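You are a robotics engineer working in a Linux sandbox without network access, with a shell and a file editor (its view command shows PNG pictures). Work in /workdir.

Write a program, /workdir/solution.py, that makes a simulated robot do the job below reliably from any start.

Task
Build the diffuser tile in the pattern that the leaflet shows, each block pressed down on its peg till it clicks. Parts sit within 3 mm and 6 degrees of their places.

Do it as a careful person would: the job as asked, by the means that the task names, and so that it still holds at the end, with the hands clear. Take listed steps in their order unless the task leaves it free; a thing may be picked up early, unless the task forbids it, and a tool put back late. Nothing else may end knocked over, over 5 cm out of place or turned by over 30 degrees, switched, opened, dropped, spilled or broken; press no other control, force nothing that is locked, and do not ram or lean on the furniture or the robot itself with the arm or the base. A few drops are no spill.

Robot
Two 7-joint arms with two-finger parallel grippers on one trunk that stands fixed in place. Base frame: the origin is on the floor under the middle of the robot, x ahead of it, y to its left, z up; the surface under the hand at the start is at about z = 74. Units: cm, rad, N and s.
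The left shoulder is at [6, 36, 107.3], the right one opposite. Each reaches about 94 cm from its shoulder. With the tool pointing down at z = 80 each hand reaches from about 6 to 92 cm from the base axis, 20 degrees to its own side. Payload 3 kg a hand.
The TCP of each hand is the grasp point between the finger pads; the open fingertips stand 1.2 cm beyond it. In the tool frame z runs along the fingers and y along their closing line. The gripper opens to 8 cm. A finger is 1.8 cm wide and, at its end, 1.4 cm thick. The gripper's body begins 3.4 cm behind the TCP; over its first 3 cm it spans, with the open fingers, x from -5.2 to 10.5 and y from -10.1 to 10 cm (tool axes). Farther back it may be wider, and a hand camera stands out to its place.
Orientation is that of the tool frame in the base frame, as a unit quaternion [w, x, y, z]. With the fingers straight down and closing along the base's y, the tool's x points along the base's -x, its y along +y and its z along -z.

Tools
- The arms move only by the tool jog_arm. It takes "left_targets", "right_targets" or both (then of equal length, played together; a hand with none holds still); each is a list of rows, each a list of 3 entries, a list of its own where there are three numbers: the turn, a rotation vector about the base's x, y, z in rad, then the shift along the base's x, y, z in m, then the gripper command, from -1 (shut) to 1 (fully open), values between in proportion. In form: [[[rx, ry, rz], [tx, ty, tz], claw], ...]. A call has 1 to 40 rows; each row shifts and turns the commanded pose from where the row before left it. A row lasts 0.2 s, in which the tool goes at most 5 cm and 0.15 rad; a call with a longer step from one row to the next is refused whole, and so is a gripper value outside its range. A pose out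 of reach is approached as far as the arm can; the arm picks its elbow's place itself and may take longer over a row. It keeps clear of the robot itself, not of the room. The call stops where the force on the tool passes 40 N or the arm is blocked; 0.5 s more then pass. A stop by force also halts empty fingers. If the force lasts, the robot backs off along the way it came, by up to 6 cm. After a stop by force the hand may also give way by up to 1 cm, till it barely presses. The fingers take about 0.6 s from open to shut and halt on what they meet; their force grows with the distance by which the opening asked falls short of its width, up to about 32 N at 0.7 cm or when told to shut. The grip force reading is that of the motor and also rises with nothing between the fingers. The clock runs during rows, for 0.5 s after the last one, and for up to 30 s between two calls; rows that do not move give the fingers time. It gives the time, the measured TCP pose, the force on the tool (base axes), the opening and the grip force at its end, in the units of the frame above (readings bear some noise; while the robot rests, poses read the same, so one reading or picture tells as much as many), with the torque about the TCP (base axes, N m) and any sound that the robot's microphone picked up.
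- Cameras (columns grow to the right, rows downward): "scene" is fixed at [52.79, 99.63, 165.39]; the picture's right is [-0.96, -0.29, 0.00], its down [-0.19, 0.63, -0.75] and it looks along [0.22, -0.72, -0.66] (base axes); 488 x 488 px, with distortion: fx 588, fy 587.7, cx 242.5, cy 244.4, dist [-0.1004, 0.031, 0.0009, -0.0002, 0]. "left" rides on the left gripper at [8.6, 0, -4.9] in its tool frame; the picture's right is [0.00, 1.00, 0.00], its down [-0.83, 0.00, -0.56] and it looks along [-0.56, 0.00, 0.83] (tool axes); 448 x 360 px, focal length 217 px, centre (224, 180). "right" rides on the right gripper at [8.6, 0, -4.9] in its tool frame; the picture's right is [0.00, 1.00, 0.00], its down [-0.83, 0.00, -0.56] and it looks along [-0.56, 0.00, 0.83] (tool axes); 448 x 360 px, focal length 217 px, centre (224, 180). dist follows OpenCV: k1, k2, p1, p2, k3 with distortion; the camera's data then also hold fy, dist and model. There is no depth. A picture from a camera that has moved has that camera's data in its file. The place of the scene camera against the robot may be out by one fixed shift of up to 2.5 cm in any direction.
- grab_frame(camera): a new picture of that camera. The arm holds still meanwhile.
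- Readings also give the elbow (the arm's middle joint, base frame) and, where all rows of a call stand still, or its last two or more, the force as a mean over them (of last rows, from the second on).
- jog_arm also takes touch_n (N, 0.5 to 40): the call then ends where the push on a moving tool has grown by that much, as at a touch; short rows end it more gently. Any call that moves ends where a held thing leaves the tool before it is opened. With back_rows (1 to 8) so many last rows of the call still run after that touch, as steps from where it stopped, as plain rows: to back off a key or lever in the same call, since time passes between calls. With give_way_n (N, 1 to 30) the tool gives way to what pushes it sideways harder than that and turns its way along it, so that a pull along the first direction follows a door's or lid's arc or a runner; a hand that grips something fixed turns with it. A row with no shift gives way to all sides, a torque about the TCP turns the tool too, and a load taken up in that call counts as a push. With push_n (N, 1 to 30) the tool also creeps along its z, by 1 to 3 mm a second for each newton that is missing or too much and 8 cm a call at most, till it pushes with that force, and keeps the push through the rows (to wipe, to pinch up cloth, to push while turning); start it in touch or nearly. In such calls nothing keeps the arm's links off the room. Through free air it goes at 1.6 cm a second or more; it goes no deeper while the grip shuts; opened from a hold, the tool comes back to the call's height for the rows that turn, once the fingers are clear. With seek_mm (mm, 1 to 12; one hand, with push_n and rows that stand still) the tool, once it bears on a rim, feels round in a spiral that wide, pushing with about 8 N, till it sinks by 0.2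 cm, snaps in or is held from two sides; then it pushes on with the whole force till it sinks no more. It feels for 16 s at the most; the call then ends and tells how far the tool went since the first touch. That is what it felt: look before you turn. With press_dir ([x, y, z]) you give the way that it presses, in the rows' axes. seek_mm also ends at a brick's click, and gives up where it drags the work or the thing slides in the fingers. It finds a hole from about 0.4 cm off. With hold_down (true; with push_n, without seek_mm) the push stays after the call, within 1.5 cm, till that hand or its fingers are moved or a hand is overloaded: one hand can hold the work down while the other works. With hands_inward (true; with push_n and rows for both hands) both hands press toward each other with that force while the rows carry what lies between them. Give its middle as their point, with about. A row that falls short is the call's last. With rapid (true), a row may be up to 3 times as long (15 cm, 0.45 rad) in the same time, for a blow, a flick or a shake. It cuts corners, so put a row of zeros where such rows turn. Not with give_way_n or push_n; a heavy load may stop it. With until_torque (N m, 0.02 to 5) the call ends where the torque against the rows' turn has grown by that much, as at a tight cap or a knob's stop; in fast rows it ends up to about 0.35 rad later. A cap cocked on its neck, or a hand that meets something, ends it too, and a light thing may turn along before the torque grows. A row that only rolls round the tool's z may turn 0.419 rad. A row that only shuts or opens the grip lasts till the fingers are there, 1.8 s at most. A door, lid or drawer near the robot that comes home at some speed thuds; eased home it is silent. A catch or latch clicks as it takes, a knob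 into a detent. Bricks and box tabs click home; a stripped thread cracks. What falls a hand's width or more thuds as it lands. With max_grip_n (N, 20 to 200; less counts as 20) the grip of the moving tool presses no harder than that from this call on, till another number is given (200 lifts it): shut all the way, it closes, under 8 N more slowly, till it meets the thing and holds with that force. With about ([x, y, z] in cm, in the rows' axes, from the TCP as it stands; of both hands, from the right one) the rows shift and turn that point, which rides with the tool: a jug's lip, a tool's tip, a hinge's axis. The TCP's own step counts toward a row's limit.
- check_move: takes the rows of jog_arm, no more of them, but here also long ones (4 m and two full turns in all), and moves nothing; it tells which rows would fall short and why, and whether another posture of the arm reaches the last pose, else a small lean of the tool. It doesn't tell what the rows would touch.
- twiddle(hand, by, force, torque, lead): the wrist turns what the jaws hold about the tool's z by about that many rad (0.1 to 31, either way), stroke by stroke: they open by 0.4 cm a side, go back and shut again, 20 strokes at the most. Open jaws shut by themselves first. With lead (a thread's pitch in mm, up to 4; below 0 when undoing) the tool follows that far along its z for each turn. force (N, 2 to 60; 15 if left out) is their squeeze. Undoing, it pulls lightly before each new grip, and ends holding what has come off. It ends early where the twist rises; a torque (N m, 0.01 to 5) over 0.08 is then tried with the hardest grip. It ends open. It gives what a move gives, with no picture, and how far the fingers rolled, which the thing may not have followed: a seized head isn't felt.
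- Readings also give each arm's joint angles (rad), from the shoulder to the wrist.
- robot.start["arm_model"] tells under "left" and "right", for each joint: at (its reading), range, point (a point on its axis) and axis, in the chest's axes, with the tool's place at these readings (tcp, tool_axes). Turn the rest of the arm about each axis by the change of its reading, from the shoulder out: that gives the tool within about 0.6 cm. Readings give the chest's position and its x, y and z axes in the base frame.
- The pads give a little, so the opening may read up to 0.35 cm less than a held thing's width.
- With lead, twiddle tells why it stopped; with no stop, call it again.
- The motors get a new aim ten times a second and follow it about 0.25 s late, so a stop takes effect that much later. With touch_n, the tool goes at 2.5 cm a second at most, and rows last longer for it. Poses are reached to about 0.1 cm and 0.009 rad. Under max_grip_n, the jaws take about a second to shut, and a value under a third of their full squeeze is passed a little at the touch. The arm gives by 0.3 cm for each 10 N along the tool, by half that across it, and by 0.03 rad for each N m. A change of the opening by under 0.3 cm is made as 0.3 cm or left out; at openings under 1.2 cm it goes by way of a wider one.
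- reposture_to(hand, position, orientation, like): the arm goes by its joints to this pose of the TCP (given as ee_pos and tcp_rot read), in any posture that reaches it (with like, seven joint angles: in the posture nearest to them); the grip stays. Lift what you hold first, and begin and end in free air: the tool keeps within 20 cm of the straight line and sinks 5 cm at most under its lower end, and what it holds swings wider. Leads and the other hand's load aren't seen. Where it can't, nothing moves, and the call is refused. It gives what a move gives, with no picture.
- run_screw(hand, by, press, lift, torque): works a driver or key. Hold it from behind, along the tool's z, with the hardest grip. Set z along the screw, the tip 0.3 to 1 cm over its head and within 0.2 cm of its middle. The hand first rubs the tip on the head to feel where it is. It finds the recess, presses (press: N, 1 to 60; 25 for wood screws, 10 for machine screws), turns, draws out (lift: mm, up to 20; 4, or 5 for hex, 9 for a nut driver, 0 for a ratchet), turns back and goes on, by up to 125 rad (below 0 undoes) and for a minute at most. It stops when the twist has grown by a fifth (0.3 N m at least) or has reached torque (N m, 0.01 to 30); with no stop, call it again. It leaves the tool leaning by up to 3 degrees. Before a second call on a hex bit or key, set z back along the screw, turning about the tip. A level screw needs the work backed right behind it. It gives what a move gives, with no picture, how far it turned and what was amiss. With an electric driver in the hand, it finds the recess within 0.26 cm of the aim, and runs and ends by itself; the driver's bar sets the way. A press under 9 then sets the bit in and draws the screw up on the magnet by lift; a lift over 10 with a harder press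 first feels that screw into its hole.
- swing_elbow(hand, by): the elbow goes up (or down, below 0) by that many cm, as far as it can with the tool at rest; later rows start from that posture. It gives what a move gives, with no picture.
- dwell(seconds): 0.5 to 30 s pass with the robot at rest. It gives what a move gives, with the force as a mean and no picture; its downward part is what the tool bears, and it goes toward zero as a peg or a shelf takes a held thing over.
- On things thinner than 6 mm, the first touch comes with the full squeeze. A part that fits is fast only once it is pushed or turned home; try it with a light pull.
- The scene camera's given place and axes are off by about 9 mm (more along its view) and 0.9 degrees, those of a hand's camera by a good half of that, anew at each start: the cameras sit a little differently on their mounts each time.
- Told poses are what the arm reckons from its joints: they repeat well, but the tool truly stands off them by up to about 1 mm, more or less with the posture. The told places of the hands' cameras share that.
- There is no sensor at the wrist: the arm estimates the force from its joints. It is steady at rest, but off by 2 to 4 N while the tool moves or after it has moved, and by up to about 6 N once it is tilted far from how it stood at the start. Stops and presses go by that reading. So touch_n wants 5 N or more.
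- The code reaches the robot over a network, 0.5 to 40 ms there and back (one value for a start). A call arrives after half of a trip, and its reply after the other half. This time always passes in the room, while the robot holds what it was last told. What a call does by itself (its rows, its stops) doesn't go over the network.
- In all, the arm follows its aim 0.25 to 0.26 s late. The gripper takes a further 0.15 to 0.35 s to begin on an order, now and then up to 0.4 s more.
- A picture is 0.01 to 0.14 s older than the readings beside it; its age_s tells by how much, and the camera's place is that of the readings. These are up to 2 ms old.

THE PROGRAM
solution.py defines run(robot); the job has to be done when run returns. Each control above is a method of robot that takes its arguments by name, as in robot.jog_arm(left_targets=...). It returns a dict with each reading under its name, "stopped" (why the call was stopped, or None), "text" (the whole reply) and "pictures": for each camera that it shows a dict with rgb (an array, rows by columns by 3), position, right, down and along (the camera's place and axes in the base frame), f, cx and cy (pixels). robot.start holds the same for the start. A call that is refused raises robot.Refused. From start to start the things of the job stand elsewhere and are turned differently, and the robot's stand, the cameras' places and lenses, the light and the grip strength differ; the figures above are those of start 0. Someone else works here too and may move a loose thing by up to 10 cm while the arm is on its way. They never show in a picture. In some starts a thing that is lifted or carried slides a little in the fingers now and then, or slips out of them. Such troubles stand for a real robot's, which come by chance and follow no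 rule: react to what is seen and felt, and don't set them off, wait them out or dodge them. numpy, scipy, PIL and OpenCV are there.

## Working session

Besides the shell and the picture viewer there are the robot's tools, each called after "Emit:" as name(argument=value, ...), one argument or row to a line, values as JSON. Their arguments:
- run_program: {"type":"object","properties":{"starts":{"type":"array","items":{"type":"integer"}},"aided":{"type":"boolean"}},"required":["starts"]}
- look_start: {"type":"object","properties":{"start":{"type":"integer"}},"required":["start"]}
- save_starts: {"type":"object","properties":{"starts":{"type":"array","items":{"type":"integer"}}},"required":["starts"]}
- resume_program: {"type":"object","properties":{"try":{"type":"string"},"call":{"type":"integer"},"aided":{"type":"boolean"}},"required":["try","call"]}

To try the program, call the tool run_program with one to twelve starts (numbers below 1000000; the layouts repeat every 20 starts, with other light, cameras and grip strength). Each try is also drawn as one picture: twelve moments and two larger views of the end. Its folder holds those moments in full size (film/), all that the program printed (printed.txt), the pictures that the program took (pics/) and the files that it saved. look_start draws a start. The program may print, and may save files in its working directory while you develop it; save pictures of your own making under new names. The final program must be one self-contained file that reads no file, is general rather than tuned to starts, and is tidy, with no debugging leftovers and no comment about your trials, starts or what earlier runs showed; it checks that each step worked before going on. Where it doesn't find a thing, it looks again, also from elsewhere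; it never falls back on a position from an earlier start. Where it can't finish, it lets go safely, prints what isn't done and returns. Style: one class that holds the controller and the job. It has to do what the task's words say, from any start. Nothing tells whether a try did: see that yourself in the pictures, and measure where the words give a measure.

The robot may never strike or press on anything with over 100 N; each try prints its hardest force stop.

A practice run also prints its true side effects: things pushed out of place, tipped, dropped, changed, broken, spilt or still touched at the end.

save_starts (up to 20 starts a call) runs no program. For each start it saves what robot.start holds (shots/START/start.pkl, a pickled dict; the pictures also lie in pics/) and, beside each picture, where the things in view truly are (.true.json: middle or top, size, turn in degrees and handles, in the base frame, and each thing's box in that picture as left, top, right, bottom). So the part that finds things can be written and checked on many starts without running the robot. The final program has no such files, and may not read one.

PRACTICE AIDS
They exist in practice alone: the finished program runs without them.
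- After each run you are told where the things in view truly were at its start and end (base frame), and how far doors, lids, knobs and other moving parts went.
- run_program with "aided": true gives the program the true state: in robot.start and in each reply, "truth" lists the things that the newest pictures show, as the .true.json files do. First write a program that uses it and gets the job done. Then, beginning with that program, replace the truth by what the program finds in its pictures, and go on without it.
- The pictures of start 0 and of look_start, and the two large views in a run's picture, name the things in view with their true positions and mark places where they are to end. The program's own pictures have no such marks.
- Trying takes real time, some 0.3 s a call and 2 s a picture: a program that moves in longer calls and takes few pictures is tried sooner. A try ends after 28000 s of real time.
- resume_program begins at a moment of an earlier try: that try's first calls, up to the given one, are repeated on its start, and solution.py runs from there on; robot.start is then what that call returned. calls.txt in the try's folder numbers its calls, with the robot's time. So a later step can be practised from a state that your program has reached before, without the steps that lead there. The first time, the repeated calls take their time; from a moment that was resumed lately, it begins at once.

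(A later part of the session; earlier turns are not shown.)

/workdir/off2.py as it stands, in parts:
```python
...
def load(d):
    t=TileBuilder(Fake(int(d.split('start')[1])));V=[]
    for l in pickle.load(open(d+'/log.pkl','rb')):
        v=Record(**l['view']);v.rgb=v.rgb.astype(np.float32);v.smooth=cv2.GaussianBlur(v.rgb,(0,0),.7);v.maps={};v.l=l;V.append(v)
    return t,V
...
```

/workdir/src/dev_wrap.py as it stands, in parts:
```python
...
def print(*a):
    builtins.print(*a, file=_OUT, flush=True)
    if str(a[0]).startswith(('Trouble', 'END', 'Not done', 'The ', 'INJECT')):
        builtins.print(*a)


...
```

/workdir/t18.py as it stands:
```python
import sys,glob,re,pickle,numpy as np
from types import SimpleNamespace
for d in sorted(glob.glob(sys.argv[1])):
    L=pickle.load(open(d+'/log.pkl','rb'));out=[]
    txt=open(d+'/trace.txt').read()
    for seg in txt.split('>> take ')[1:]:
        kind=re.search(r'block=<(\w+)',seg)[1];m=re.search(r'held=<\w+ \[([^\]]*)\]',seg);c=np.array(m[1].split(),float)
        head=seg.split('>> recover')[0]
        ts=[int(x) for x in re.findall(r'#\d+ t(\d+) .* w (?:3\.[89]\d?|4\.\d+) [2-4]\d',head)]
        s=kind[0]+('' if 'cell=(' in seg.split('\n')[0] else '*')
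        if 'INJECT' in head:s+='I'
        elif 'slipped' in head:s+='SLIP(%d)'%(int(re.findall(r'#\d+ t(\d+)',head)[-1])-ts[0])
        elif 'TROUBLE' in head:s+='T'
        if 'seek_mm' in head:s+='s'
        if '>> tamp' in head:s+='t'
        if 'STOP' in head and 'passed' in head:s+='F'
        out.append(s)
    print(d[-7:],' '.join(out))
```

Emit:
run_program(
  starts=[28,29,30,31,32,33,34,35],
  aided=true,
)

```text
start 28: the program ran to its end; ended at 745 s after 373 calls; force stops 0; side effects: none; picture: runs/012_start28/film.png
truly, at the start (base frame, cm): tall walnut block middle [82.5, 26.5, 81.1], turned -97.0 degrees; tall walnut block middle [82.5, -4.5, 81.1], turned -90.0 degrees; tall walnut block middle [82.5, 33.8, 81.1], turned -92.0 degrees; long oak block middle [82.5, -11.8, 79.8], turned -95.0 degrees; long oak block middle [73.5, 26.5, 79.8], turned -86.0 degrees; long oak block middle [73.5, -4.5, 79.8], turned -89.0 degrees; long oak block middle [73.5, 33.8, 79.8], turned -85.0 degrees; medium cedar block middle [73.5, -11.8, 78.6], turned -87.0 degrees; medium cedar block middle [73.5, 41.0, 78.6], turned -97.0 degrees; medium cedar block middle [73.5, -19.0, 78.6], turned -89.0 degrees; medium cedar block middle [64.5, 26.5, 78.6], turned -93.0 degrees; short birch block middle [64.5, -4.5, 77.3], turned -98.0 degrees; short birch block middle [64.5, 33.8, 77.3], turned -95.0 degrees; short birch block middle [64.5, -11.8, 77.3], turned -94.0 degrees; short birch block middle [64.5, 41.0, 77.3], turned -91.0 degrees; diffuser board middle [72.0, 11.0, 75.3], turned -90.0 degrees
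truly, at the end (base frame, cm): tall walnut block middle [82.5, 26.5, 81.1], turned -97.0 degrees; tall walnut block middle [82.5, -4.5, 81.1], turned -90.0 degrees; tall walnut block middle [82.5, 33.8, 81.1], turned -92.0 degrees; long oak block middle [82.5, -11.8, 79.8], turned -95.0 degrees; long oak block middle [73.5, 26.5, 79.8], turned -86.0 degrees; long oak block middle [73.5, -4.5, 79.8], turned -89.0 degrees; long oak block middle [73.5, 33.8, 79.8], turned -85.0 degrees; medium cedar block middle [73.5, -11.8, 78.6], turned -87.0 degrees; medium cedar block middle [73.5, 41.0, 78.6], turned -97.0 degrees; medium cedar block middle [73.5, -19.0, 78.6], turned -89.0 degrees; medium cedar block middle [64.5, 26.5, 78.6], turned -93.0 degrees; short birch block middle [68.6, 8.9, 79.2], turned -89.0 degrees; short birch block middle [64.5, 33.8, 77.3], turned -95.0 degrees; short birch block middle [78.8, 9.4, 79.4], turned 77.0 degrees; short birch block middle [64.5, 41.0, 77.3], turned -91.0 degrees
Trouble: a block slipped out of the fingers
INJECT drop at [73.01  4.34 89.34] row 16 of 20
Trouble: a block slipped out of the fingers
Trouble: a birch block is not where it seemed to be
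Trouble: a birch block is not where it seemed to be
Trouble: a birch block was not found
Trouble: a birch block is not where it seemed to be
Trouble: a birch block was not found
Trouble: a birch block was not found
Not done: a birch block was not found.  Blocks still to be seated: 3 birch, 4 cedar, 4 oak, 3 walnut.
END seated 1 calls 373 views 150 real 878 cpu 175

start 29: the program ran to its end; ended at 1782 s after 919 calls; force stops 0; side effects: df block4 on the floor; picture: runs/012_start29/film.png
truly, at the start (base frame, cm): tall walnut block middle [82.5, 26.5, 81.1], turned -97.0 degrees; tall walnut block middle [82.5, -4.5, 81.1], turned -90.0 degrees; tall walnut block middle [82.5, 33.8, 81.1], turned -92.0 degrees; long oak block middle [82.5, -11.8, 79.8], turned -95.0 degrees; long oak block middle [73.5, 26.5, 79.8], turned -86.0 degrees; long oak block middle [73.5, -4.5, 79.8], turned -89.0 degrees; long oak block middle [73.5, 33.8, 79.8], turned -85.0 degrees; medium cedar block middle [73.5, -11.8, 78.6], turned -87.0 degrees; medium cedar block middle [73.5, 41.0, 78.6], turned -97.0 degrees; medium cedar block middle [73.5, -19.0, 78.6], turned -89.0 degrees; medium cedar block middle [64.5, 26.5, 78.6], turned -93.0 degrees; short birch block middle [64.5, -4.5, 77.3], turned -98.0 degrees; short birch block middle [64.5, 33.8, 77.3], turned -95.0 degrees; short birch block middle [64.5, -11.8, 77.3], turned -94.0 degrees; short birch block middle [64.5, 41.0, 77.3], turned -91.0 degrees; reel deck speed knob middle [29.5, 77.5, 90.0], turned to 0.0 degrees (shut 0.0, open 60.0)
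truly, at the end (base frame, cm): tall walnut block middle [82.5, 26.5, 81.1], turned -97.0 degrees; tall walnut block middle [82.5, -4.5, 81.1], turned -90.0 degrees; tall walnut block middle [82.5, 33.8, 81.1], turned -92.0 degrees; long oak block middle [68.5, 4.6, 81.7], turned -90.0 degrees; long oak block middle [-60.7, 45.1, 2.0], turned 60.0 degrees; long oak block middle [81.4, 8.9, 81.7], turned 180.0 degrees; long oak block middle [73.5, 33.8, 79.8], turned -85.0 degrees; medium cedar block middle [72.8, 8.9, 80.4], turned 0.0 degrees; medium cedar block middle [77.1, 17.5, 80.4], turned 0.0 degrees; medium cedar block middle [68.5, 13.2, 80.4], turned -90.0 degrees; medium cedar block middle [81.4, 4.6, 80.4], turned -180.0 degrees; short birch block middle [68.5, 8.9, 79.2], turned -180.0 degrees; short birch block middle [81.4, 13.2, 79.2], turned -90.0 degrees; short birch block middle [72.8, 4.6, 79.2], turned -180.0 degrees; short birch block middle [72.8, 17.5, 79.2], turned -90.0 degrees
truly, parts that move: reel deck speed knob turns from 0 (shut) to 60 (open) degrees: 0 at the start, 0 to 0 on the way, 0 at the end; reel deck rewind button slides from 0 (shut) to 2 (open) mm: -0 at the start, -0 to -0 on the way, -0 at the end
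Trouble: a birch block is no longer where it was
INJECT drop at [ 58.76 -19.15  84.64] row 2 of 19
Trouble: a block slipped out of the fingers
INJECT drop at [73.    4.48 85.63] row 18 of 19
Trouble: a block slipped out of the fingers
INJECT drop at [68.32 13.08 89.57] row 18 of 20
Trouble: a block slipped out of the fingers
INJECT drop at [68.58  4.39 92.7 ] row 18 of 18
Trouble: a block slipped out of the fingers
INJECT drop at [74.24 -4.78 92.5 ] row 8 of 15
Trouble: a block slipped out of the fingers
INJECT drop at [75.68 18.34 93.81] row 14 of 17
Trouble: a block slipped out of the fingers
Trouble: a oak block was not found
Trouble: a oak block is not where it seemed to be
Trouble: a oak block is not where it seemed to be
Trouble: a oak block is not where it seemed to be
Trouble: a oak block is not where it seemed to be
Trouble: a oak block is not where it seemed to be
Not done: a oak block is not where it seemed to be.  Blocks still to be seated: 0 birch, 0 cedar, 2 oak, 3 walnut.
END seated 10 calls 919 views 315 real 1953 cpu 326

start 30: the program ran to its end; ended at 2524 s after 1271 calls; force stops 0; side effects: df block0 is still touched; picture: runs/012_start30/film.png
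truly, at the start (base frame, cm): tall walnut block middle [82.5, 26.5, 81.1], turned -97.0 degrees; tall walnut block middle [82.5, -4.5, 81.1], turned -90.0 degrees; tall walnut block middle [82.5, 33.8, 81.1], turned -92.0 degrees; long oak block middle [82.5, -11.8, 79.8], turned -95.0 degrees; long oak block middle [73.5, 26.5, 79.8], turned -86.0 degrees; long oak block middle [73.5, -4.5, 79.8], turned -89.0 degrees; long oak block middle [73.5, 33.8, 79.8], turned -85.0 degrees; medium cedar block middle [73.5, -11.8, 78.6], turned -87.0 degrees; medium cedar block middle [73.5, 41.0, 78.6], turned -97.0 degrees; medium cedar block middle [73.5, -19.0, 78.6], turned -89.0 degrees; medium cedar block middle [64.5, 26.5, 78.6], turned -93.0 degrees; short birch block middle [64.5, -4.5, 77.3], turned -98.0 degrees; short birch block middle [64.5, 33.8, 77.3], turned -95.0 degrees; short birch block middle [64.5, -11.8, 77.3], turned -94.0 degrees; short birch block middle [64.5, 41.0, 77.3], turned -91.0 degrees; diffuser board middle [72.0, 11.0, 75.3], turned -90.0 degrees
truly, at the end (base frame, cm): tall walnut block middle [64.5, -12.7, 81.1], turned -3.0 degrees; tall walnut block middle [82.5, -4.5, 81.1], turned -90.0 degrees; tall walnut block middle [82.5, 33.8, 81.1], turned -92.0 degrees; long oak block middle [68.5, 4.6, 81.7], turned -90.0 degrees; long oak block middle [77.1, 13.2, 81.7], turned 0.0 degrees; long oak block middle [81.4, 8.9, 81.7], turned -90.0 degrees; long oak block middle [68.5, 17.5, 81.7], turned -180.0 degrees; medium cedar block middle [81.4, 4.6, 80.4], turned 90.0 degrees; medium cedar block middle [77.1, 17.5, 80.4], turned 0.0 degrees; medium cedar block middle [68.5, 13.2, 80.4], turned -90.0 degrees; medium cedar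 block middle [72.8, 8.9, 80.4], turned 90.0 degrees; short birch block middle [68.5, 8.9, 79.2], turned 180.0 degrees; short birch block middle [81.4, 13.2, 79.2], turned -91.0 degrees; short birch block middle [72.8, 4.6, 79.2], turned -180.0 degrees; short birch block middle [72.8, 17.5, 79.2], turned -180.0 degrees; blue patch plug middle [80.2, -29.4, 74.7], turned 0.0 degrees
INJECT drop at [72.93  4.48 85.77] row 19 of 20
Trouble: a block slipped out of the fingers
INJECT drop at [59.46 -4.26 82.85] row 16 of 16
Trouble: a block slipped out of the fingers
Trouble: a block slipped out of the fingers
INJECT drop at [73.3  -8.74 91.83] row 10 of 19
Trouble: a block slipped out of the fingers
INJECT drop at [ 65.52 -16.44  84.9 ] row 23 of 29
Trouble: a block slipped out of the fingers
INJECT drop at [ 64.53 -21.29  81.82] row 24 of 30
Trouble: a block slipped out of the fingers
Trouble: a block slipped out of the fingers
INJECT drop at [ 62.2  -15.16  84.04] row 26 of 29
Trouble: a block slipped out of the fingers
INJECT drop at [76.4  15.82 94.55] row 15 of 17
Trouble: a block slipped out of the fingers
Trouble: a block slipped out of the fingers
INJECT drop at [ 65.18 -11.7   81.79] row 1 of 33
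Trouble: a block slipped out of the fingers
INJECT drop at [ 63.79 -11.67  83.89] row 28 of 36
Trouble: a block slipped out of the fingers
INJECT drop at [ 62.95 -10.7   84.79] row 20 of 24
Trouble: the right arm did not get where it was sent
Trouble: the right arm did not get where it was sent
Trouble: the right arm did not get where it was sent
Trouble: the right arm did not get where it was sent
Not done: the right arm did not get where it was sent.  Blocks still to be seated: 0 birch, 0 cedar, 0 oak, 3 walnut.
Trouble: the right arm did not get where it was sent
Trouble: the right arm did not get where it was sent
Trouble: the right arm did not get where it was sent
The hands could not be cleared: the right arm did not get where it was sent.
END seated 12 calls 1271 views 395 real 2891 cpu 414

start 31: the program ran to its end; ended at 1248 s after 684 calls; force stops 0; side effects: none; picture: runs/012_start31/film.png
truly, at the start (base frame, cm): tall walnut block middle [82.5, 26.5, 81.1], turned -97.0 degrees; tall walnut block middle [82.5, -4.5, 81.1], turned -90.0 degrees; tall walnut block middle [82.5, 33.8, 81.1], turned -92.0 degrees; long oak block middle [82.5, -11.8, 79.8], turned -95.0 degrees; long oak block middle [73.5, 26.5, 79.8], turned -86.0 degrees; long oak block middle [73.5, -4.5, 79.8], turned -89.0 degrees; long oak block middle [73.5, 33.8, 79.8], turned -85.0 degrees; medium cedar block middle [73.5, -11.8, 78.6], turned -87.0 degrees; medium cedar block middle [73.5, 41.0, 78.6], turned -97.0 degrees; medium cedar block middle [73.5, -19.0, 78.6], turned -89.0 degrees; medium cedar block middle [64.5, 26.5, 78.6], turned -93.0 degrees; short birch block middle [64.5, -4.5, 77.3], turned -98.0 degrees; short birch block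 middle [64.5, 33.8, 77.3], turned -95.0 degrees; short birch block middle [64.5, -11.8, 77.3], turned -94.0 degrees; short birch block middle [64.5, 41.0, 77.3], turned -91.0 degrees; reel deck speed knob middle [29.5, 77.5, 90.0], turned to 0.0 degrees (shut 0.0, open 60.0)
truly, at the end (base frame, cm): tall walnut block middle [72.8, 13.2, 82.9], turned 0.0 degrees; tall walnut block middle [77.1, 4.6, 82.9], turned -90.0 degrees; tall walnut block middle [81.4, 17.5, 82.9], turned -90.0 degrees; long oak block middle [68.5, 4.6, 81.7], turned -90.0 degrees; long oak block middle [77.1, 13.2, 81.7], turned 180.0 degrees; long oak block middle [81.4, 8.9, 81.7], turned 180.0 degrees; long oak block middle [68.5, 17.5, 81.7], turned 180.0 degrees; medium cedar block middle [72.8, 8.9, 80.4], turned 0.0 degrees; medium cedar block middle [77.1, 17.5, 80.4], turned 0.0 degrees; medium cedar block middle [81.4, 4.6, 80.4], turned 90.0 degrees; medium cedar block middle [68.5, 13.2, 80.4], turned 180.0 degrees; short birch block middle [68.5, 8.9, 79.2], turned 90.0 degrees; short birch block middle [81.4, 13.2, 79.2], turned -90.0 degrees; short birch block middle [72.8, 4.6, 79.2], turned -180.0 degrees; short birch block middle [72.8, 17.5, 79.2], turned -89.0 degrees
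truly, parts that move: reel deck speed knob turns from 0 (shut) to 60 (open) degrees: 0 at the start, 0 to 0 on the way, 0 at the end; reel deck rewind button slides from 0 (shut) to 2 (open) mm: -0 at the start, -0 to -0 on the way, -0 at the end
INJECT drop at [66.16  0.71 83.54] row 11 of 15
Trouble: a block slipped out of the fingers
Trouble: a birch block is no longer where it was
INJECT drop at [68.88 10.27 91.27] row 15 of 20
Trouble: a block slipped out of the fingers
INJECT drop at [ 62.37 -15.56  84.81] row 1 of 21
Trouble: a block slipped out of the fingers
INJECT drop at [82.54 -4.45 92.34] row 2 of 9
Trouble: a block slipped out of the fingers
The tile is built.
END seated 15 calls 684 views 175 real 1529 cpu 170

start 32: the program ran to its end; ended at 1990 s after 1032 calls; force stops 0; side effects: df block2 is still touched; picture: runs/012_start32/film.png
truly, at the start (base frame, cm): tall walnut block middle [82.5, 26.5, 81.1], turned -97.0 degrees; tall walnut block middle [82.5, -4.5, 81.1], turned -90.0 degrees; tall walnut block middle [82.5, 33.8, 81.1], turned -92.0 degrees; long oak block middle [82.5, -11.8, 79.8], turned -95.0 degrees; long oak block middle [73.5, 26.5, 79.8], turned -86.0 degrees; long oak block middle [73.5, -4.5, 79.8], turned -89.0 degrees; long oak block middle [73.5, 33.8, 79.8], turned -85.0 degrees; medium cedar block middle [73.5, -11.8, 78.6], turned -87.0 degrees; medium cedar block middle [73.5, 41.0, 78.6], turned -97.0 degrees; medium cedar block middle [73.5, -19.0, 78.6], turned -89.0 degrees; medium cedar block middle [64.5, 26.5, 78.6], turned -93.0 degrees; short birch block middle [64.5, -4.5, 77.3], turned -98.0 degrees; short birch block middle [64.5, 33.8, 77.3], turned -95.0 degrees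; short birch block middle [64.5, -11.8, 77.3], turned -94.0 degrees; short birch block middle [64.5, 41.0, 77.3], turned -91.0 degrees; blue patch plug middle [80.2, -29.4, 74.7], turned 0.0 degrees
truly, at the end (base frame, cm): tall walnut block middle [72.8, 13.1, 82.9], turned 1.0 degrees; tall walnut block middle [82.5, -4.5, 81.1], turned -90.0 degrees; tall walnut block middle [63.5, -11.4, 81.1], turned -2.0 degrees; long oak block middle [68.6, 4.5, 81.6], turned -90.0 degrees; long oak block middle [81.5, 8.9, 81.6], turned -90.0 degrees; long oak block middle [77.1, 13.2, 81.6], turned -90.0 degrees; long oak block middle [68.5, 17.4, 81.6], turned -179.0 degrees; medium cedar block middle [72.9, 8.8, 80.4], turned 1.0 degrees; medium cedar block middle [77.1, 17.5, 80.4], turned 1.0 degrees; medium cedar block middle [68.5, 13.1, 80.4], turned -89.0 degrees; medium cedar block middle [81.5, 4.6, 80.4], turned -179.0 degrees; short birch block middle [68.6, 8.8, 79.1], turned 0.0 degrees; short birch block middle [81.4, 13.2, 79.1], turned -89.0 degrees; short birch block middle [72.9, 4.5, 79.1], turned -90.0 degrees; short birch block middle [72.8, 17.4, 79.1], turned -179.0 degrees; diffuser board middle [72.0, 11.0, 75.3], turned -90.0 degrees
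truly, parts that move: reel deck rewind button slides from 0 (shut) to 2 (open) mm: -0 at the start, -0 to -0 on the way, -0 at the end; reel deck wind button slides from 0 (shut) to 2 (open) mm: -0 at the start, -0 to -0 on the way, -0 at the end
Trouble: a block slipped out of the fingers
Trouble: a birch block is no longer where it was
INJECT drop at [72.86  4.62 83.77] row 16 of 16
Trouble: a block slipped out of the fingers
INJECT drop at [74.82 -2.3  92.35] row 11 of 17
Trouble: a block slipped out of the fingers
Trouble: a block slipped out of the fingers
INJECT drop at [81.73 22.94 95.61] row 7 of 10
Trouble: a block slipped out of the fingers
Trouble: the right arm did not get where it was sent
Trouble: the right arm did not get where it was sent
INJECT drop at [ 64.95 -11.81  84.69] row 12 of 21
Trouble: a block slipped out of the fingers
INJECT drop at [ 64.7  -11.93  90.04] row 40 of 40
Trouble: a block slipped out of the fingers
INJECT drop at [61.17 -7.98 83.14] row 20 of 21
Trouble: the right arm did not get where it was sent
Trouble: the right arm did not get where it was sent
Not done: the right arm did not get where it was sent.  Blocks still to be seated: 0 birch, 0 cedar, 0 oak, 2 walnut.
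Trouble: the right arm did not get where it was sent
Trouble: the right arm did not get where it was sent
Trouble: the right arm did not get where it was sent
The hands could not be cleared: the right arm did not get where it was sent.
END seated 13 calls 1032 views 307 real 2233 cpu 317

start 33: the program ran to its end; ended at 1329 s after 714 calls; force stops 0; side effects: none; picture: runs/012_start33/film.png
truly, at the start (base frame, cm): tall walnut block middle [82.5, 26.5, 81.1], turned -97.0 degrees; tall walnut block middle [82.5, -4.5, 81.1], turned -90.0 degrees; tall walnut block middle [82.5, 33.8, 81.1], turned -92.0 degrees; long oak block middle [82.5, -11.8, 79.8], turned -95.0 degrees; long oak block middle [73.5, 26.5, 79.8], turned -86.0 degrees; long oak block middle [73.5, -4.5, 79.8], turned -89.0 degrees; long oak block middle [73.5, 33.8, 79.8], turned -85.0 degrees; medium cedar block middle [73.5, -11.8, 78.6], turned -87.0 degrees; medium cedar block middle [73.5, 41.0, 78.6], turned -97.0 degrees; medium cedar block middle [73.5, -19.0, 78.6], turned -89.0 degrees; medium cedar block middle [64.5, 26.5, 78.6], turned -93.0 degrees; short birch block middle [64.5, -4.5, 77.3], turned -98.0 degrees; short birch block middle [64.5, 33.8, 77.3], turned -95.0 degrees; short birch block middle [64.5, -11.8, 77.3], turned -94.0 degrees; short birch block middle [64.5, 41.0, 77.3], turned -91.0 degrees; diffuser board middle [72.0, 11.0, 75.3], turned -90.0 degrees
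truly, at the end (base frame, cm): tall walnut block middle [72.8, 13.2, 82.9], turned 0.0 degrees; tall walnut block middle [77.1, 4.5, 82.9], turned -90.0 degrees; tall walnut block middle [81.5, 17.4, 82.9], turned -90.0 degrees; long oak block middle [68.5, 4.6, 81.7], turned 180.0 degrees; long oak block middle [77.1, 13.1, 81.7], turned 90.0 degrees; long oak block middle [81.4, 8.8, 81.7], turned 180.0 degrees; long oak block middle [68.6, 17.5, 81.7], turned -180.0 degrees; medium cedar block middle [72.8, 8.9, 80.4], turned 0.0 degrees; medium cedar block middle [77.2, 17.4, 80.4], turned 0.0 degrees; medium cedar block middle [68.5, 13.2, 80.4], turned -90.0 degrees; medium cedar block middle [81.4, 4.5, 80.4], turned 89.0 degrees; short birch block middle [68.5, 8.9, 79.2], turned -180.0 degrees; short birch block middle [81.4, 13.1, 79.2], turned -90.0 degrees; short birch block middle [72.8, 4.6, 79.2], turned 178.0 degrees; short birch block middle [72.9, 17.5, 79.2], turned -180.0 degrees; reel deck play button middle [62.4, 77.5, 89.4], slid to -0.0 (shut 0.0, open 0.2)
truly, parts that move: reel deck play button slides from 0 (shut) to 2 (open) mm: -0 at the start, -0 to -0 on the way, -0 at the end
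INJECT drop at [72.92  4.57 85.61] row 19 of 20
Trouble: a block slipped out of the fingers
Trouble: a block slipped out of the fingers
Trouble: a block slipped out of the fingers
Trouble: a block slipped out of the fingers
INJECT drop at [81.33  4.77 85.6 ] row 22 of 22
Trouble: a block slipped out of the fingers
INJECT drop at [73.49 26.43 92.78] row 11 of 17
Trouble: a block slipped out of the fingers
INJECT drop at [ 65.12 -11.81  82.71] row 33 of 35
Trouble: a block slipped out of the fingers
Trouble: the right arm did not get where it was sent
Trouble: the right arm did not get where it was sent
The tile is built.
END seated 15 calls 714 views 214 real 1571 cpu 214

start 34: the program ran to its end; ended at 947 s after 516 calls; force stops 0; side effects: none; picture: runs/012_start34/film.png
truly, at the start (base frame, cm): tall walnut block middle [82.5, 26.5, 81.1], turned -97.0 degrees; tall walnut block middle [82.5, -4.5, 81.1], turned -90.0 degrees; tall walnut block middle [82.5, 33.8, 81.1], turned -92.0 degrees; long oak block middle [82.5, -11.8, 79.8], turned -95.0 degrees; long oak block middle [73.5, 26.5, 79.8], turned -86.0 degrees; long oak block middle [73.5, -4.5, 79.8], turned -89.0 degrees; long oak block middle [73.5, 33.8, 79.8], turned -85.0 degrees; medium cedar block middle [73.5, -11.8, 78.6], turned -87.0 degrees; medium cedar block middle [73.5, 41.0, 78.6], turned -97.0 degrees; medium cedar block middle [73.5, -19.0, 78.6], turned -89.0 degrees; medium cedar block middle [64.5, 26.5, 78.6], turned -93.0 degrees; short birch block middle [64.5, -4.5, 77.3], turned -98.0 degrees; short birch block middle [64.5, 33.8, 77.3], turned -95.0 degrees; short birch block middle [64.5, -11.8, 77.3], turned -94.0 degrees; short birch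 block middle [64.5, 41.0, 77.3], turned -91.0 degrees; blue patch plug middle [80.2, -29.4, 74.7], turned 0.0 degrees
truly, at the end (base frame, cm): tall walnut block middle [72.8, 13.1, 82.9], turned 0.0 degrees; tall walnut block middle [77.2, 4.6, 82.9], turned -90.0 degrees; tall walnut block middle [81.4, 17.5, 82.9], turned -90.0 degrees; long oak block middle [68.6, 4.5, 81.7], turned 90.0 degrees; long oak block middle [77.1, 13.2, 81.7], turned -180.0 degrees; long oak block middle [81.4, 8.9, 81.7], turned -180.0 degrees; long oak block middle [68.5, 17.4, 81.7], turned -179.0 degrees; medium cedar block middle [72.8, 8.8, 80.4], turned 1.0 degrees; medium cedar block middle [77.1, 17.5, 80.4], turned 0.0 degrees; medium cedar block middle [68.5, 13.1, 80.4], turned -90.0 degrees; medium cedar block middle [81.5, 4.6, 80.4], turned 90.0 degrees; short birch block middle [68.5, 8.8, 79.2], turned -180.0 degrees; short birch block middle [81.4, 13.2, 79.2], turned -89.0 degrees; short birch block middle [72.9, 4.5, 79.2], turned -179.0 degrees; short birch block middle [72.8, 17.4, 79.2], turned -180.0 degrees; reel deck rewind button middle [54.0, 77.5, 89.4], slid to -0.0 (shut 0.0, open 0.2)
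truly, parts that move: reel deck rewind button slides from 0 (shut) to 2 (open) mm: -0 at the start, -0 to -0 on the way, -0 at the end
INJECT drop at [73.28  1.32 91.34] row 10 of 17
Trouble: a block slipped out of the fingers
INJECT drop at [ 62.48 -15.47  82.75] row 22 of 22
Trouble: a block slipped out of the fingers
INJECT drop at [77.26 -5.65 96.66] row 9 of 18
Trouble: a block slipped out of the fingers
INJECT drop at [82.64 -4.74 92.27] row 2 of 9
Trouble: a block slipped out of the fingers
The tile is built.
END seated 15 calls 516 views 129 real 1193 cpu 114

start 35: the program ran to its end; ended at 1681 s after 886 calls; force stops 0; side effects: df block6 is still touched; picture: runs/012_start35/film.png
truly, at the start (base frame, cm): tall walnut block middle [82.5, 26.5, 81.1], turned -97.0 degrees; tall walnut block middle [82.5, -4.5, 81.1], turned -90.0 degrees; tall walnut block middle [82.5, 33.8, 81.1], turned -92.0 degrees; long oak block middle [82.5, -11.8, 79.8], turned -95.0 degrees; long oak block middle [73.5, 26.5, 79.8], turned -86.0 degrees; long oak block middle [73.5, -4.5, 79.8], turned -89.0 degrees; long oak block middle [73.5, 33.8, 79.8], turned -85.0 degrees; medium cedar block middle [73.5, -11.8, 78.6], turned -87.0 degrees; medium cedar block middle [73.5, 41.0, 78.6], turned -97.0 degrees; medium cedar block middle [73.5, -19.0, 78.6], turned -89.0 degrees; medium cedar block middle [64.5, 26.5, 78.6], turned -93.0 degrees; short birch block middle [64.5, -4.5, 77.3], turned -98.0 degrees; short birch block middle [64.5, 33.8, 77.3], turned -95.0 degrees; short birch block middle [64.5, -11.8, 77.3], turned -94.0 degrees; short birch block middle [64.5, 41.0, 77.3], turned -91.0 degrees; red patch plug middle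 [80.2, 51.4, 74.7], turned -180.0 degrees
truly, at the end (base frame, cm): tall walnut block middle [59.4, 22.4, 81.1], turned -89.0 degrees; tall walnut block middle [82.5, -4.5, 81.1], turned -90.0 degrees; tall walnut block middle [82.6, 33.9, 81.1], turned -93.0 degrees; long oak block middle [82.5, -11.8, 79.8], turned -95.0 degrees; long oak block middle [68.5, 17.4, 81.7], turned -90.0 degrees; long oak block middle [73.5, -4.5, 79.8], turned -89.0 degrees; long oak block middle [63.4, -10.8, 81.9], turned -90.0 degrees; medium cedar block middle [72.8, 8.8, 80.4], turned 0.0 degrees; medium cedar block middle [77.1, 17.4, 80.4], turned 0.0 degrees; medium cedar block middle [68.5, 13.1, 80.4], turned -90.0 degrees; medium cedar block middle [81.4, 4.5, 80.4], turned 90.0 degrees; short birch block middle [68.5, 8.8, 79.2], turned 180.0 degrees; short birch block middle [81.4, 13.1, 79.2], turned -90.0 degrees; short birch block middle [72.8, 4.5, 79.2], turned -180.0 degrees; short birch block middle [72.8, 17.4, 79.2], turned 0.0 degrees; diffuser board middle [72.0, 11.0, 75.3], turned -90.0 degrees
truly, parts that move: reel deck rewind button slides from 0 (shut) to 2 (open) mm: -0 at the start, -0 to -0 on the way, -0 at the end; reel deck speed knob turns from 0 (shut) to 60 (open) degrees: 0 at the start, 0 to 0 on the way, 0 at the end; reel deck wind button slides from 0 (shut) to 2 (open) mm: -0 at the start, -0 to -0 on the way, -0 at the end; reel deck play button slides from 0 (shut) to 2 (open) mm: -0 at the start, -0 to -0 on the way, -0 at the end
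Trouble: a birch block is no longer where it was
INJECT drop at [68.47  8.72 83.53] row 13 of 14
Trouble: a block slipped out of the fingers
INJECT drop at [71.   22.62 89.32] row 15 of 21
Trouble: a block slipped out of the fingers
Trouble: a birch block is not where it seemed to be
Trouble: a block slipped out of the fingers
INJECT drop at [75.36 29.16 91.16] row 14 of 22
Trouble: a block slipped out of the fingers
INJECT drop at [72.77  9.11 90.62] row 18 of 19
Trouble: a block slipped out of the fingers
INJECT drop at [64.96 30.06 89.32] row 12 of 16
Trouble: a block slipped out of the fingers
Trouble: the right arm did not get where it was sent
Trouble: a block met something on its way down
Trouble: the right arm did not get where it was sent
Trouble: the right arm did not get where it was sent
Trouble: the right arm did not get where it was sent
Trouble: the right arm did not get where it was sent
Trouble: the right arm did not get where it was sent
Not done: the right arm did not get where it was sent.  Blocks still to be seated: 0 birch, 0 cedar, 3 oak, 3 walnut.
Trouble: the right arm did not get where it was sent
Trouble: the right arm did not get where it was sent
Trouble: the right arm did not get where it was sent
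The hands could not be cleared: the right arm did not get where it was sent.
END seated 9 calls 886 views 273 real 1876 cpu 299
```

```bash
cd /workdir && python t18.py 'runs/012_*'; for s in 30 32 33 35; do echo == $s; grep -n -B7 -m2 'TROUBLE the right arm' runs/012_start$s/trace.txt | cut -c1-330; done
```

```text
start28 b*SLIP(4) b*t b*I
start29 b*s b*T b*I b*I b*s c* b* c* c*I c*s c* o*I o* o* o* o* o* o*I o* o*I
start30 b* b*I b* c*I b*SLIP(2) b*s c* c* c*I c*I c*I c*t c*SLIP(3) c* c*I c*t o*t o* o* o*I o* o* w*SLIP(2) w* w* w* w* w* w* w* w*I w* w* w* w*I w*I
start31 b*I b* b* b* b* b* b*T b* c* b* c* c*I c* c* c* c*I c* o*t o* o* o*t w* w*t w*I w*
start32 b*SLIP(2) b*T b* b*I b* c* b* c* c* c* c* o*I o*SLIP(1) o* o*t o*s o* o* w* w*I w* w* w* w* w* w*T w* w*I w* w*I w* w*I
start33 b* b*I b* c*SLIP(5) b*SLIP(1) b*SLIP(2) b* c* c* c* c*I o* o* o*I o*I o*T o* o*t w* w* w*
start34 b* b*t b* c* b* c* c* c* c*I c*I c* o* o*I o* o* o* w* w* w*I w*
start35 b*T b*I b* b*I b* b* b*SLIP(3) b* b* c* b* c*I w* o* c* c* c* c* c* c*I c*st o*I o* o* o*T
== 30
1936-      #1261 t2507 r 1r  [ 62.99 -10.66  78.8 ] F [0.  1.5 4.5] w 4.0 30.1  
1937-        truth: tall walnut block [63.0, -10.7, 79.0] yaw -177.0 tilt 90
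1938-      #1262 t2508 r 1r  [ 62.96 -10.7   80.19] F [0.6 0.7 1.1] w 4.0 30.3  
1939->> set_down right
1940-INJECT drop at [ 62.95 -10.7   84.79] row 20 of 24
1941-        truth: tall walnut block [63.7, -10.8, 81.1] yaw -2.0 tilt 1
1942-      #1265 t2516 r 6r  [ 62.93 -10.7   86.77] F [-1.8 -2.   0.8] w 3.97 30.0  
1943:!! TROUBLE the right arm did not get where it was sent
1944-Trouble: the right arm did not get where it was sent
1945->> recover
1946->> set_down right
1947-        truth: tall walnut block [66.4, -10.9, 81.4] yaw -2.0 tilt 18
1948-      #1266 t2518 r 4r  [ 67.25 -10.95  85.76] F [-2.7  2.4 30.3] w 4.0 30.4  ['right hand out of reach, approached as far as the arm can: row 3 (row 3: joint 2, 7 at its end (1 is at the sh']
1949:!! TROUBLE the right arm did not get where it was sent
== 32
1268-   settle right ([ 64.96 -11.82  83.3 ] yaw151 ax[-0.5   0.28 -0.82]) -> True (0.0s)
1269-      #777 t1492 r 10r {'touch_n': 8} [ 65.   -11.85  78.76] F [0.5 0.8 2.3] w 5.59 0.0  
1270-      #778 t1494 r 1r  [ 65.   -11.81  78.74] F [-0.1  0.2  2.6] w 4.0 26.6  
1271-      #779 t1495 r 1r  [ 64.95 -11.88  80.19] F [1.  0.6 1.3] w 4.0 27.3  
1272->> set_down right
1273-        truth: tall walnut block [66.0, -11.7, 83.2] yaw -1.0 tilt 6
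1274-      #780 t1500 r 21r  [ 64.81 -11.68  83.31] F [ 1.2 -1.3  0.7] w 4.0 27.4  ['right hand out of reach, approached as far as the arm can: row 18 (row 18: joint 2, 7 at its end (1 is at the ']
1275:!! TROUBLE the right arm did not get where it was sent
1276-Trouble: the right arm did not get where it was sent
1277->> recover
1278->> set_down right
1279-        truth: tall walnut block [67.1, -11.6, 83.2] yaw -2.0 tilt 5
1280-      #781 t1501 r 3r  [ 66.01 -11.57  83.25] F [ 1.5 -2.4  1.5] w 4.0 27.3  ['right hand out of reach, approached as far as the arm can: row 1 (row 1: joint 2, 7 at its end (1 is at the sh']
1281:!! TROUBLE the right arm did not get where it was sent
== 33
953-      #588 t1115 r 9r {'touch_n': 8} [ 64.94 -11.57  78.78] F [-0.1 -1.6 -1. ] w 5.6 0.1  
954-      #589 t1117 r 1r  [ 64.94 -11.54  78.8 ] F [-0.3 -0.5  0.1] w 4.0 37.4  
955-        truth: long oak block [65.0, -11.6, 79.5] yaw 119.0 tilt 90
956-      #590 t1118 r 2r  [ 64.89 -11.58  80.72] F [-0.6 -1.2 -3.9] w 4.0 37.2  
957->> set_down right
958-        truth: long oak block [66.0, -11.4, 81.9] yaw 97.0 tilt 24
959-      #591 t1121 r 20r  [ 64.9  -11.49  82.33] F [ 1.   0.5 -2.7] w 4.0 36.7  ['right hand out of reach, approached as far as the arm can: row 14 (row 14: joint 3, 7 at its end (1 is at the ']
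960:!! TROUBLE the right arm did not get where it was sent
961-Trouble: the right arm did not get where it was sent
962->> recover
963->> set_down right
964-        truth: long oak block [66.1, -11.3, 82.0] yaw 97.0 tilt 23
965-      #592 t1122 r 5r  [ 64.98 -11.39  82.41] F [ 1.3 -0.3 -2.2] w 4.0 36.6  ['right hand out of reach, approached as far as the arm can: row 1 (row 1: joint 3, 7 at its end (1 is at the sh']
966:!! TROUBLE the right arm did not get where it was sent
== 35
1399-      #870 t1660 r 10r {'touch_n': 8} [ 62.59 -15.29  78.82] F [ 1.8  2.2 -0.1] w 5.6 0.0  
1400-      #871 t1661 r 1r  [ 62.58 -15.29  78.82] F [ 1.   1.4 -0.1] w 4.0 38.6  
1401-        truth: long oak block [62.5, -15.4, 79.0] yaw 117.0 tilt 90
1402-      #872 t1662 r 1r  [ 62.59 -15.4   80.23] F [ 1.2  0.9 -1.3] w 4.0 38.6  
1403->> set_down right
1404-        truth: long oak block [63.3, -15.5, 83.3] yaw -94.0 tilt 2
1405-      #873 t1670 r 37r  [ 62.05 -15.39  83.34] F [ 0.7  1.1 -0.9] w 4.0 39.1  ['right hand out of reach, approached as far as the arm can: row 34 (row 34: joint 6 at its end (1 is at the sho']
1406:!! TROUBLE the right arm did not get where it was sent
--
1417-   settle right ([ 63.1  -11.77  81.9 ] yaw180 ax[ 0.82 -0.   -0.57]) -> False (0.0s)
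1418-!! TROUBLE a block met something on its way down
1419-Trouble: a block met something on its way down
1420->> recover
1421->> set_down right
1422-        truth: long oak block [63.6, -10.9, 81.8] yaw -90.0 tilt 1
1423-      #879 t1674 r 4r  [ 62.39 -10.84  81.76] F [ 1.3  2.2 -1.9] w 4.0 39.0  ['right hand out of reach, approached as far as the arm can: row 1 (row 1: the arm would meet the other arm; sho']
1424:!! TROUBLE the right arm did not get where it was sent
```

```bash
cd /workdir && for s in 30 32 33 35; do echo == $s; ls runs/012_start$s | head -20 | tr '\n' ' '; done; echo; grep -n "out of reach" runs/012_start30/calls.txt | head -3 | cut -c1-600; tail -5 runs/012_start30/calls.txt | cut -c1-400; python - <<'E'
import pickle
d=pickle.load(open('shots/0/start.pkl','rb'))
import pprint
pprint.pprint(d['arm_model'])
E
```

```text
== 30
calls.txt film film.png log.pkl pics printed.txt solution.py trace.txt == 32
calls.txt film film.png log.pkl pics printed.txt solution.py trace.txt == 33
calls.txt film film.png log.pkl pics printed.txt solution.py trace.txt == 35
calls.txt film film.png log.pkl pics printed.txt solution.py trace.txt 
1267 2518.7 s jog_arm
1268 2519.7 s jog_arm
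1269 2520.7 s jog_arm
1270 2522.6 s jog_arm
1271 2523.6 s jog_arm
{'left': {'at': [0.02112, -0.24522, 0.00419, 2.46947, 0.00122, 0.917, 0.02461],
          'axis': [[0.0, 0.0, -1.0],
                   [0.021, 0.9998, 0.0],
                   [0.2428, -0.0051, -0.9701],
                   [0.0251, 0.9997, 0.001],
                   [-0.7938, 0.0193, 0.6079],
                   [0.0244, 0.9997, 0.0001],
                   [-0.0004, -0.0001, 1.0]],
          'point': [[6.0, 36.0, 0.0],
                    [6.0, 36.0, 0.0],
                    [-1.67, 36.16, 30.65],
                    [6.33, 35.96, 32.66],
                    [41.82, 35.09, 15.86],
                    [41.82, 35.09, 15.86],
                    [50.63, 34.87, 5.17]],
          'range': [[-2.86234, 2.86234],
                    [-1.72788, 1.72788],
                    [-2.86234, 2.86234],
                    [0.10472, 3.03687],
                    [-2.86234, 2.86234],
                    [-0.57596, 3.12414],
                    [-3.64774, 2.07694]],
          'slides': [False, False, False, False, False, False, False],
          'tcp': [50.63, 34.87, -4.83],
          'tool_axes': [[-1.0, -0.0002, -0.0004],
                        [-0.0002, 1.0, 0.0001],
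                        [0.0004, 0.0001, -1.0]]},
 'right': {'at': [0.26878,
                  -0.00838,
                  0.13474,
                  2.00992,
                  0.00122,
                  1.1404,
                  0.40282],
           'axis': [[0.0, 0.0, 1.0],
                    [-0.2655, 0.9641, 0.0],
                    [-0.008, -0.0022, 1.0],
                    [-0.3926, 0.9197, -0.0011],
                    [0.8359, 0.3563, -0.4176],
                    [-0.3921, 0.9199, -0.0001],
                    [-0.0003, -0.0002, -1.0]],
           'point': [[6.0, -36.0, 0.0],
                     [6.0, -36.0, 0.0],
                     [5.75, -36.07, 31.6],
                     [13.33, -32.83, 31.67],
                     [48.6, -17.79, 23.13],
                     [48.6, -17.79, 23.13],
                     [56.69, -14.34, 12.42]],
           'range': [[-2.86234, 2.86234],
                     [-1.72788, 1.72788],
                     [-2.86234, 2.86234],
                     [0.10472, 3.03687],
                     [-2.86234, 2.86234],
                     [-0.57596, 3.12414],
                     [-3.64774, 2.07694]],
           'slides': [False, False, False, False, False, False, False],
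           'tcp': [56.69, -14.34, 2.42],
           'tool_axes': [[-1.0, -0.0002, 0.0003],
                         [-0.0002, 1.0, -0.0002],
                         [-0.0003, -0.0002, -1.0]]}}
```

```bash
cd /workdir && for s in 30 32 33 35; do echo == $s; grep -n -A22 -m1 'TROUBLE the right arm' runs/012_start$s/trace.txt | grep '#' | cut -c1-330; done; grep -h "out of reach" runs/01[12]_*/trace.txt | sed 's/.*out of reach//' | cut -c1-110 | sed 's/row [0-9]*/row/g' | sort | uniq -c
```

```text
== 30
1948-      #1266 t2518 r 4r  [ 67.25 -10.95  85.76] F [-2.7  2.4 30.3] w 4.0 30.4  ['right hand out of reach, approached as far as the arm can: row 3 (row 3: joint 2, 7 at its end (1 is at the sh']
1954-      #1267 t2519 r 4r  [ 66.58 -11.1   85.45] F [-2.2  8.3 28.6] w 4.0 30.3  ['right hand out of reach, approached as far as the arm can: row 1 (row 1: joint 2, 7 at its end (1 is at the sh']
1960-      #1268 t2520 r 4r  [ 65.6  -11.46  85.12] F [-4.5 11.7 26.5] w 4.02 30.0  ['right hand out of reach, approached as far as the arm can: row 1 (row 1: joint 2, 7 at its end (1 is at the sh']
== 32
1280-      #781 t1501 r 3r  [ 66.01 -11.57  83.25] F [ 1.5 -2.4  1.5] w 4.0 27.3  ['right hand out of reach, approached as far as the arm can: row 1 (row 1: joint 2, 7 at its end (1 is at the sh']
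1286-      #782 t1503 r 3r  [61.08 -7.98 83.22] F [ 0.9 -2.6  0.5] w 4.0 27.1  
1287-      #783 look right view 225
1290-      #784 t1504 r 1r  [61.45 -8.12 82.88] F [ 0.6 -2.   1.1] w 4.0 27.6  
1293-      #785 t1505 r 2r {'touch_n': 8} [61.33 -8.05 82.1 ] F [ 0.2 -3.1  1. ] w 4.0 27.1  
1295-      #786 t1507 r 21r {'touch_n': 6} [61.36 -7.86 81.63] F [-0.2 -2.7  1.3] w 4.0 27.3  ['right hand out of reach, approached as far as the arm can: row 5 (row 5: joint 2, 7 at its end (1 is at the sh']
1297-      #787 t1508 r 1r  [61.36 -7.86 81.63] F [-0.2 -2.8  2.5] w 4.89 0.1  
== 33
965-      #592 t1122 r 5r  [ 64.98 -11.39  82.41] F [ 1.3 -0.3 -2.2] w 4.0 36.6  ['right hand out of reach, approached as far as the arm can: row 1 (row 1: joint 3, 7 at its end (1 is at the sh']
971-      #593 t1126 r 5r  [ 63.96 -11.65  82.15] F [ 0.3 -1.5 -3.3] w 4.0 36.8  
972-      #594 look right view 189
975-      #595 t1127 r 3r {'touch_n': 8} [ 63.97 -11.65  82.12] F [ 0.3 -1.5 -3.4] w 4.0 36.8  ['right hand out of reach, approached as far as the arm can: row 1 (row 1: joint 6 at its end (1 is at the shoul']
977-      #596 t1130 r 21r {'touch_n': 6} [ 63.96 -11.68  80.71] F [ 1.  -0.9 -2.5] w 4.0 36.9  ['right hand out of reach, approached as far as the arm can: row 13 (row 13: joint 6 at its end (1 is at the sho']
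979-      #597 t1131 r 1r  [ 63.96 -11.68  80.72] F [ 1.  -0.9 -1.7] w 4.9 0.1  
980-      #598 t1132 r 3r  [ 63.87 -11.72  84.71] F [ 2.1 -0.7 -2.4] w 4.9 0.1  
== 35
1411-      #874 t1671 r 3r  [ 63.97 -11.61  81.73] F [-0.8  1.1 -1.2] w 4.0 39.1  
1412-      #875 look right view 272
1414-      #876 t1672 r 1r  [ 63.96 -11.61  81.73] F [-0.6  1.  -1.3] w 4.0 39.1  ['right hand out of reach, approached as far as the arm can: row 1 (row 1: the arm would meet the other arm; sho']
1415-      #877 t1673 r 1r  [ 63.96 -11.61  81.73] F [-0.8  1.2 -1.2] w 4.0 39.7  ['right hand out of reach, approached as far as the arm can: row 1 (row 1: the arm would meet the other arm; sho']
1416-      #878 t1673 r 1r  [ 63.96 -11.61  81.73] F [-0.6  1.  -1.2] w 4.0 38.9  ['right hand out of reach, approached as far as the arm can: row 1 (row 1: the arm would meet the other arm; sho']
1423-      #879 t1674 r 4r  [ 62.39 -10.84  81.76] F [ 1.3  2.2 -1.9] w 4.0 39.0  ['right hand out of reach, approached as far as the arm can: row 1 (row 1: the arm would meet the other arm; sho']
1428-      #880 t1675 r 3r  [ 62.27 -10.73  81.83] F [ 1.4  1.8 -2.3] w 4.0 39.4  ['right hand out of reach, approached as far as the arm can: row 1 (row 1: the arm would meet the other arm; sho']
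      1 , approached as far as the arm can: row (row: joint 2, 7 at its end (1 is at the ']
     12 , approached as far as the arm can: row (row: joint 2, 7 at its end (1 is at the sh']
      1 , approached as far as the arm can: row (row: joint 3, 7 at its end (1 is at the ']
      1 , approached as far as the arm can: row (row: joint 3, 7 at its end (1 is at the sh']
      5 , approached as far as the arm can: row (row: joint 6 at its end (1 is at the sho']
      5 , approached as far as the arm can: row (row: joint 6 at its end (1 is at the shoul']
     11 , approached as far as the arm can: row (row: the arm would meet the other arm; sho']
```

```bash
cd /workdir && cat > t23.py <<'E'
import pickle,glob,numpy as np
from scipy.spatial.transform import Rotation as R
np.set_printoptions(precision=2,suppress=True,linewidth=170)
rows=[]
for d in sorted(glob.glob('runs/012_*')):
    L=pickle.load(open(d+'/log.pkl','rb'))
    for e in L:
        h=e['view']['hand'];r=e['reading']
        w,x,y,z=r[h+'_tcp_rot'];M=R.from_quat([x,y,z,w]).as_matrix()
        rows.append((d[-2:],e['view'].get('n'),h,np.array(r[h+'_ee_pos']),M,np.array(r[h+'_joint angles']),np.array(r[h+'_elbow'])))
    del L
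pickle.dump(rows,open('joints.pkl','wb'))
print(len(rows))
for s,n,h,p,M,q,el in rows:
    if -M[2,2]<np.cos(np.radians(43)): print(s,n,h[0],p,'ax',M[:,2],'yaw%.0f'%np.degrees(np.arctan2(-M[0,1],M[1,1])),q,el)
E
python t23.py | head -70
```

```text
1958
29 152 r [ 64.48 -15.55  83.59] ax [ 0.77 -0.01 -0.64] yaw-1 [-1.42 -1.48  1.94  2.09  2.35  0.45 -0.86] [  8.9  -3.5 107.1]
29 159 l [ 64.45 -15.54  86.87] ax [ 0.82 -0.03 -0.57] yaw178 [-1.67 -1.1   2.22  1.65 -0.43  0.1  -1.59] [ 15.4    6.31 117.11]
29 168 r [ 64.56 -15.58  83.54] ax [ 0.77 -0.   -0.64] yaw-0 [-1.43 -1.48  1.94  2.09  2.36  0.46 -0.87] [  9.01  -3.49 107.18]
30 191 l [ 60.08 -15.54  82.6 ] ax [ 0.82 -0.01 -0.57] yaw180 [-1.34 -1.53  2.    1.66  0.99  0.21 -2.48] [  6.     3.39 105.  ]
30 242 r [ 63.88 -11.69  85.18] ax [ 0.77  0.   -0.64] yaw-180 [-1.78 -0.94  2.17  2.29 -0.19 -0.47 -2.04] [ 18.49  -9.81 122.3 ]
30 281 l [ 63.87 -11.65  83.17] ax [ 0.82  0.   -0.57] yaw-180 [-1.43 -1.5   2.04  1.65  1.08  0.16 -2.65] [  8.89   3.49 105.8 ]
30 288 l [ 63.81 -11.38  89.57] ax [ 0.82  0.   -0.58] yaw180 [-1.36 -1.47  1.92  1.71  1.21  0.27 -2.79] [  6.9    3.4  107.69]
30 297 r [ 64.18 -11.7   83.13] ax [ 0.81 -0.01 -0.59] yaw179 [-1.97 -0.89  2.5   2.24  0.4  -0.56 -2.65] [ 21.81 -11.49 122.  ]
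30 304 l [ 63.92 -11.73  89.52] ax [ 0.82  0.   -0.57] yaw-180 [ 0.47  0.72  0.35  1.68 -1.76  0.75 -1.05] [ 28.42  21.51 126.09]
30 313 l [ 64.   -11.76  83.07] ax [ 0.82  0.   -0.58] yaw-180 [ 0.52  0.84  0.29  1.62 -1.84  0.73 -0.95] [ 29.81  19.7  122.5 ]
30 320 l [ 63.84 -11.58  89.68] ax [ 0.82  0.01 -0.57] yaw-179 [ 0.33  0.75  0.53  1.69 -1.83  0.84 -1.07] [ 29.99  23.39 125.49]
30 350 r [ 63.95 -11.62  83.19] ax [ 0.82 -0.01 -0.57] yaw180 [-1.75 -1.08  2.19  2.27  0.01 -0.56 -2.08] [ 17.9   -7.49 117.98]
30 357 l [ 63.95 -11.75  85.59] ax [ 0.82  0.01 -0.57] yaw-180 [ 0.16  0.94  0.76  1.67 -2.04  0.99 -1.08] [ 33.71  25.7  121.2 ]
30 366 r [ 63.93 -11.72  83.13] ax [ 0.82  0.   -0.58] yaw-180 [-1.85 -0.98  2.33  2.27  0.18 -0.57 -2.34] [ 19.79  -9.29 120.09]
30 373 l [ 63.76 -11.62  89.64] ax [ 0.82 -0.   -0.57] yaw179 [-0.03  1.01  1.02  1.73 -2.12  1.12 -1.2 ] [ 35.2   29.8  120.51]
31 53 r [58.95  3.13 82.64] ax [ 0.82  0.   -0.57] yaw-180 [-1.42 -1.23  1.98  2.09 -0.58 -0.24 -1.26] [  8.7   -4.41 114.88]
31 62 l [58.21  3.24 80.3 ] ax [ 0.82  0.   -0.57] yaw-180 [-1.81 -0.97  2.63  2.14  0.87 -0.56 -2.91] [ 17.1   7.7 119.2]
32 146 r [64.75 -7.96 85.34] ax [ 0.82  0.   -0.57] yaw-180 [-1.99 -0.84  2.6   2.15  0.65 -0.54 -2.92] [ 21.41 -11.91 122.99]
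32 185 l [ 60.6  -11.91  80.04] ax [ 0.82  0.01 -0.57] yaw-179 [ 0.35  0.92  0.55  1.7  -2.01  0.93 -0.9 ] [ 32.2   21.9  120.79]
32 193 r [ 63.85 -11.93  83.32] ax [ 0.82 -0.   -0.57] yaw-180 [-1.78 -1.04  2.23  2.28  0.07 -0.57 -2.19] [ 18.48  -8.1  118.81]
32 200 l [ 64.07 -11.86  89.53] ax [ 0.82  0.01 -0.58] yaw-179 [-1.67 -0.96  2.22  1.75 -0.72  0.13 -1.39] [ 15.39   8.1  121.51]
32 209 r [ 63.84 -11.81  83.26] ax [ 0.82  0.   -0.57] yaw-179 [-1.73 -1.11  2.15  2.28 -0.06 -0.57 -2.  ] [ 17.61  -7.19 117.4 ]
32 216 l [ 63.77 -11.83  89.59] ax [ 0.82  0.   -0.57] yaw-180 [-1.64 -0.97  2.19  1.77 -0.68  0.11 -1.41] [ 14.69   7.7  121.22]
32 225 r [61.08 -7.98 83.22] ax [ 0.82  0.01 -0.58] yaw-179 [-1.2  -1.72  1.92  2.08  2.29  0.44 -3.64] [ 2.   -4.52 99.81]
32 240 l [61.25 -7.94 85.48] ax [ 0.82  0.01 -0.57] yaw-180 [ 0.28  0.73  0.54  1.84 -1.97  0.86 -0.92] [ 30.3   24.6  126.01]
32 270 r [61.34 -7.84 80.93] ax [ 0.82  0.   -0.58] yaw-180 [-1.22 -1.74  1.96  2.03  2.31  0.39 -3.63] [ 2.69 -4.6  99.01]
32 277 l [63.5  -8.24 82.55] ax [ 0.82  0.01 -0.57] yaw-179 [ 0.27  0.85  0.55  1.74 -2.02  0.87 -0.93] [ 32.3   24.4  122.89]
32 298 l [ 63.89 -11.79  85.55] ax [ 0.82  0.02 -0.57] yaw-179 [ 0.17  0.94  0.75  1.67 -2.02  1.   -1.07] [ 33.6   25.42 121.19]
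33 189 r [ 63.96 -11.65  82.15] ax [ 0.82 -0.   -0.57] yaw180 [-1.78 -1.09  2.24  2.26  0.07 -0.57 -2.14] [ 18.58  -7.58 117.49]
35 148 l [59.01 -7.93 80.15] ax [ 0.82  0.01 -0.57] yaw-180 [-1.3  -1.53  2.09  1.81  1.38  0.1  -2.85] [  4.29   3.5  104.6 ]
35 202 l [ 57.44 -19.2   82.56] ax [ 0.82  0.   -0.57] yaw-180 [ 0.65  0.89  0.34  1.57 -1.75  0.87 -0.96] [ 27.7   15.99 121.31]
35 263 l [ 62.36 -14.9   86.85] ax [-0.   -0.75 -0.66] yaw-90 [-1.98 -0.91  2.46  1.57  1.74  1.   -1.98] [ 22.21  11.49 121.61]
35 272 r [ 63.97 -11.61  81.73] ax [ 0.82 -0.   -0.58] yaw-180 [-1.8  -1.07  2.26  2.25  0.1  -0.57 -2.18] [ 19.02  -7.9  117.71]
```

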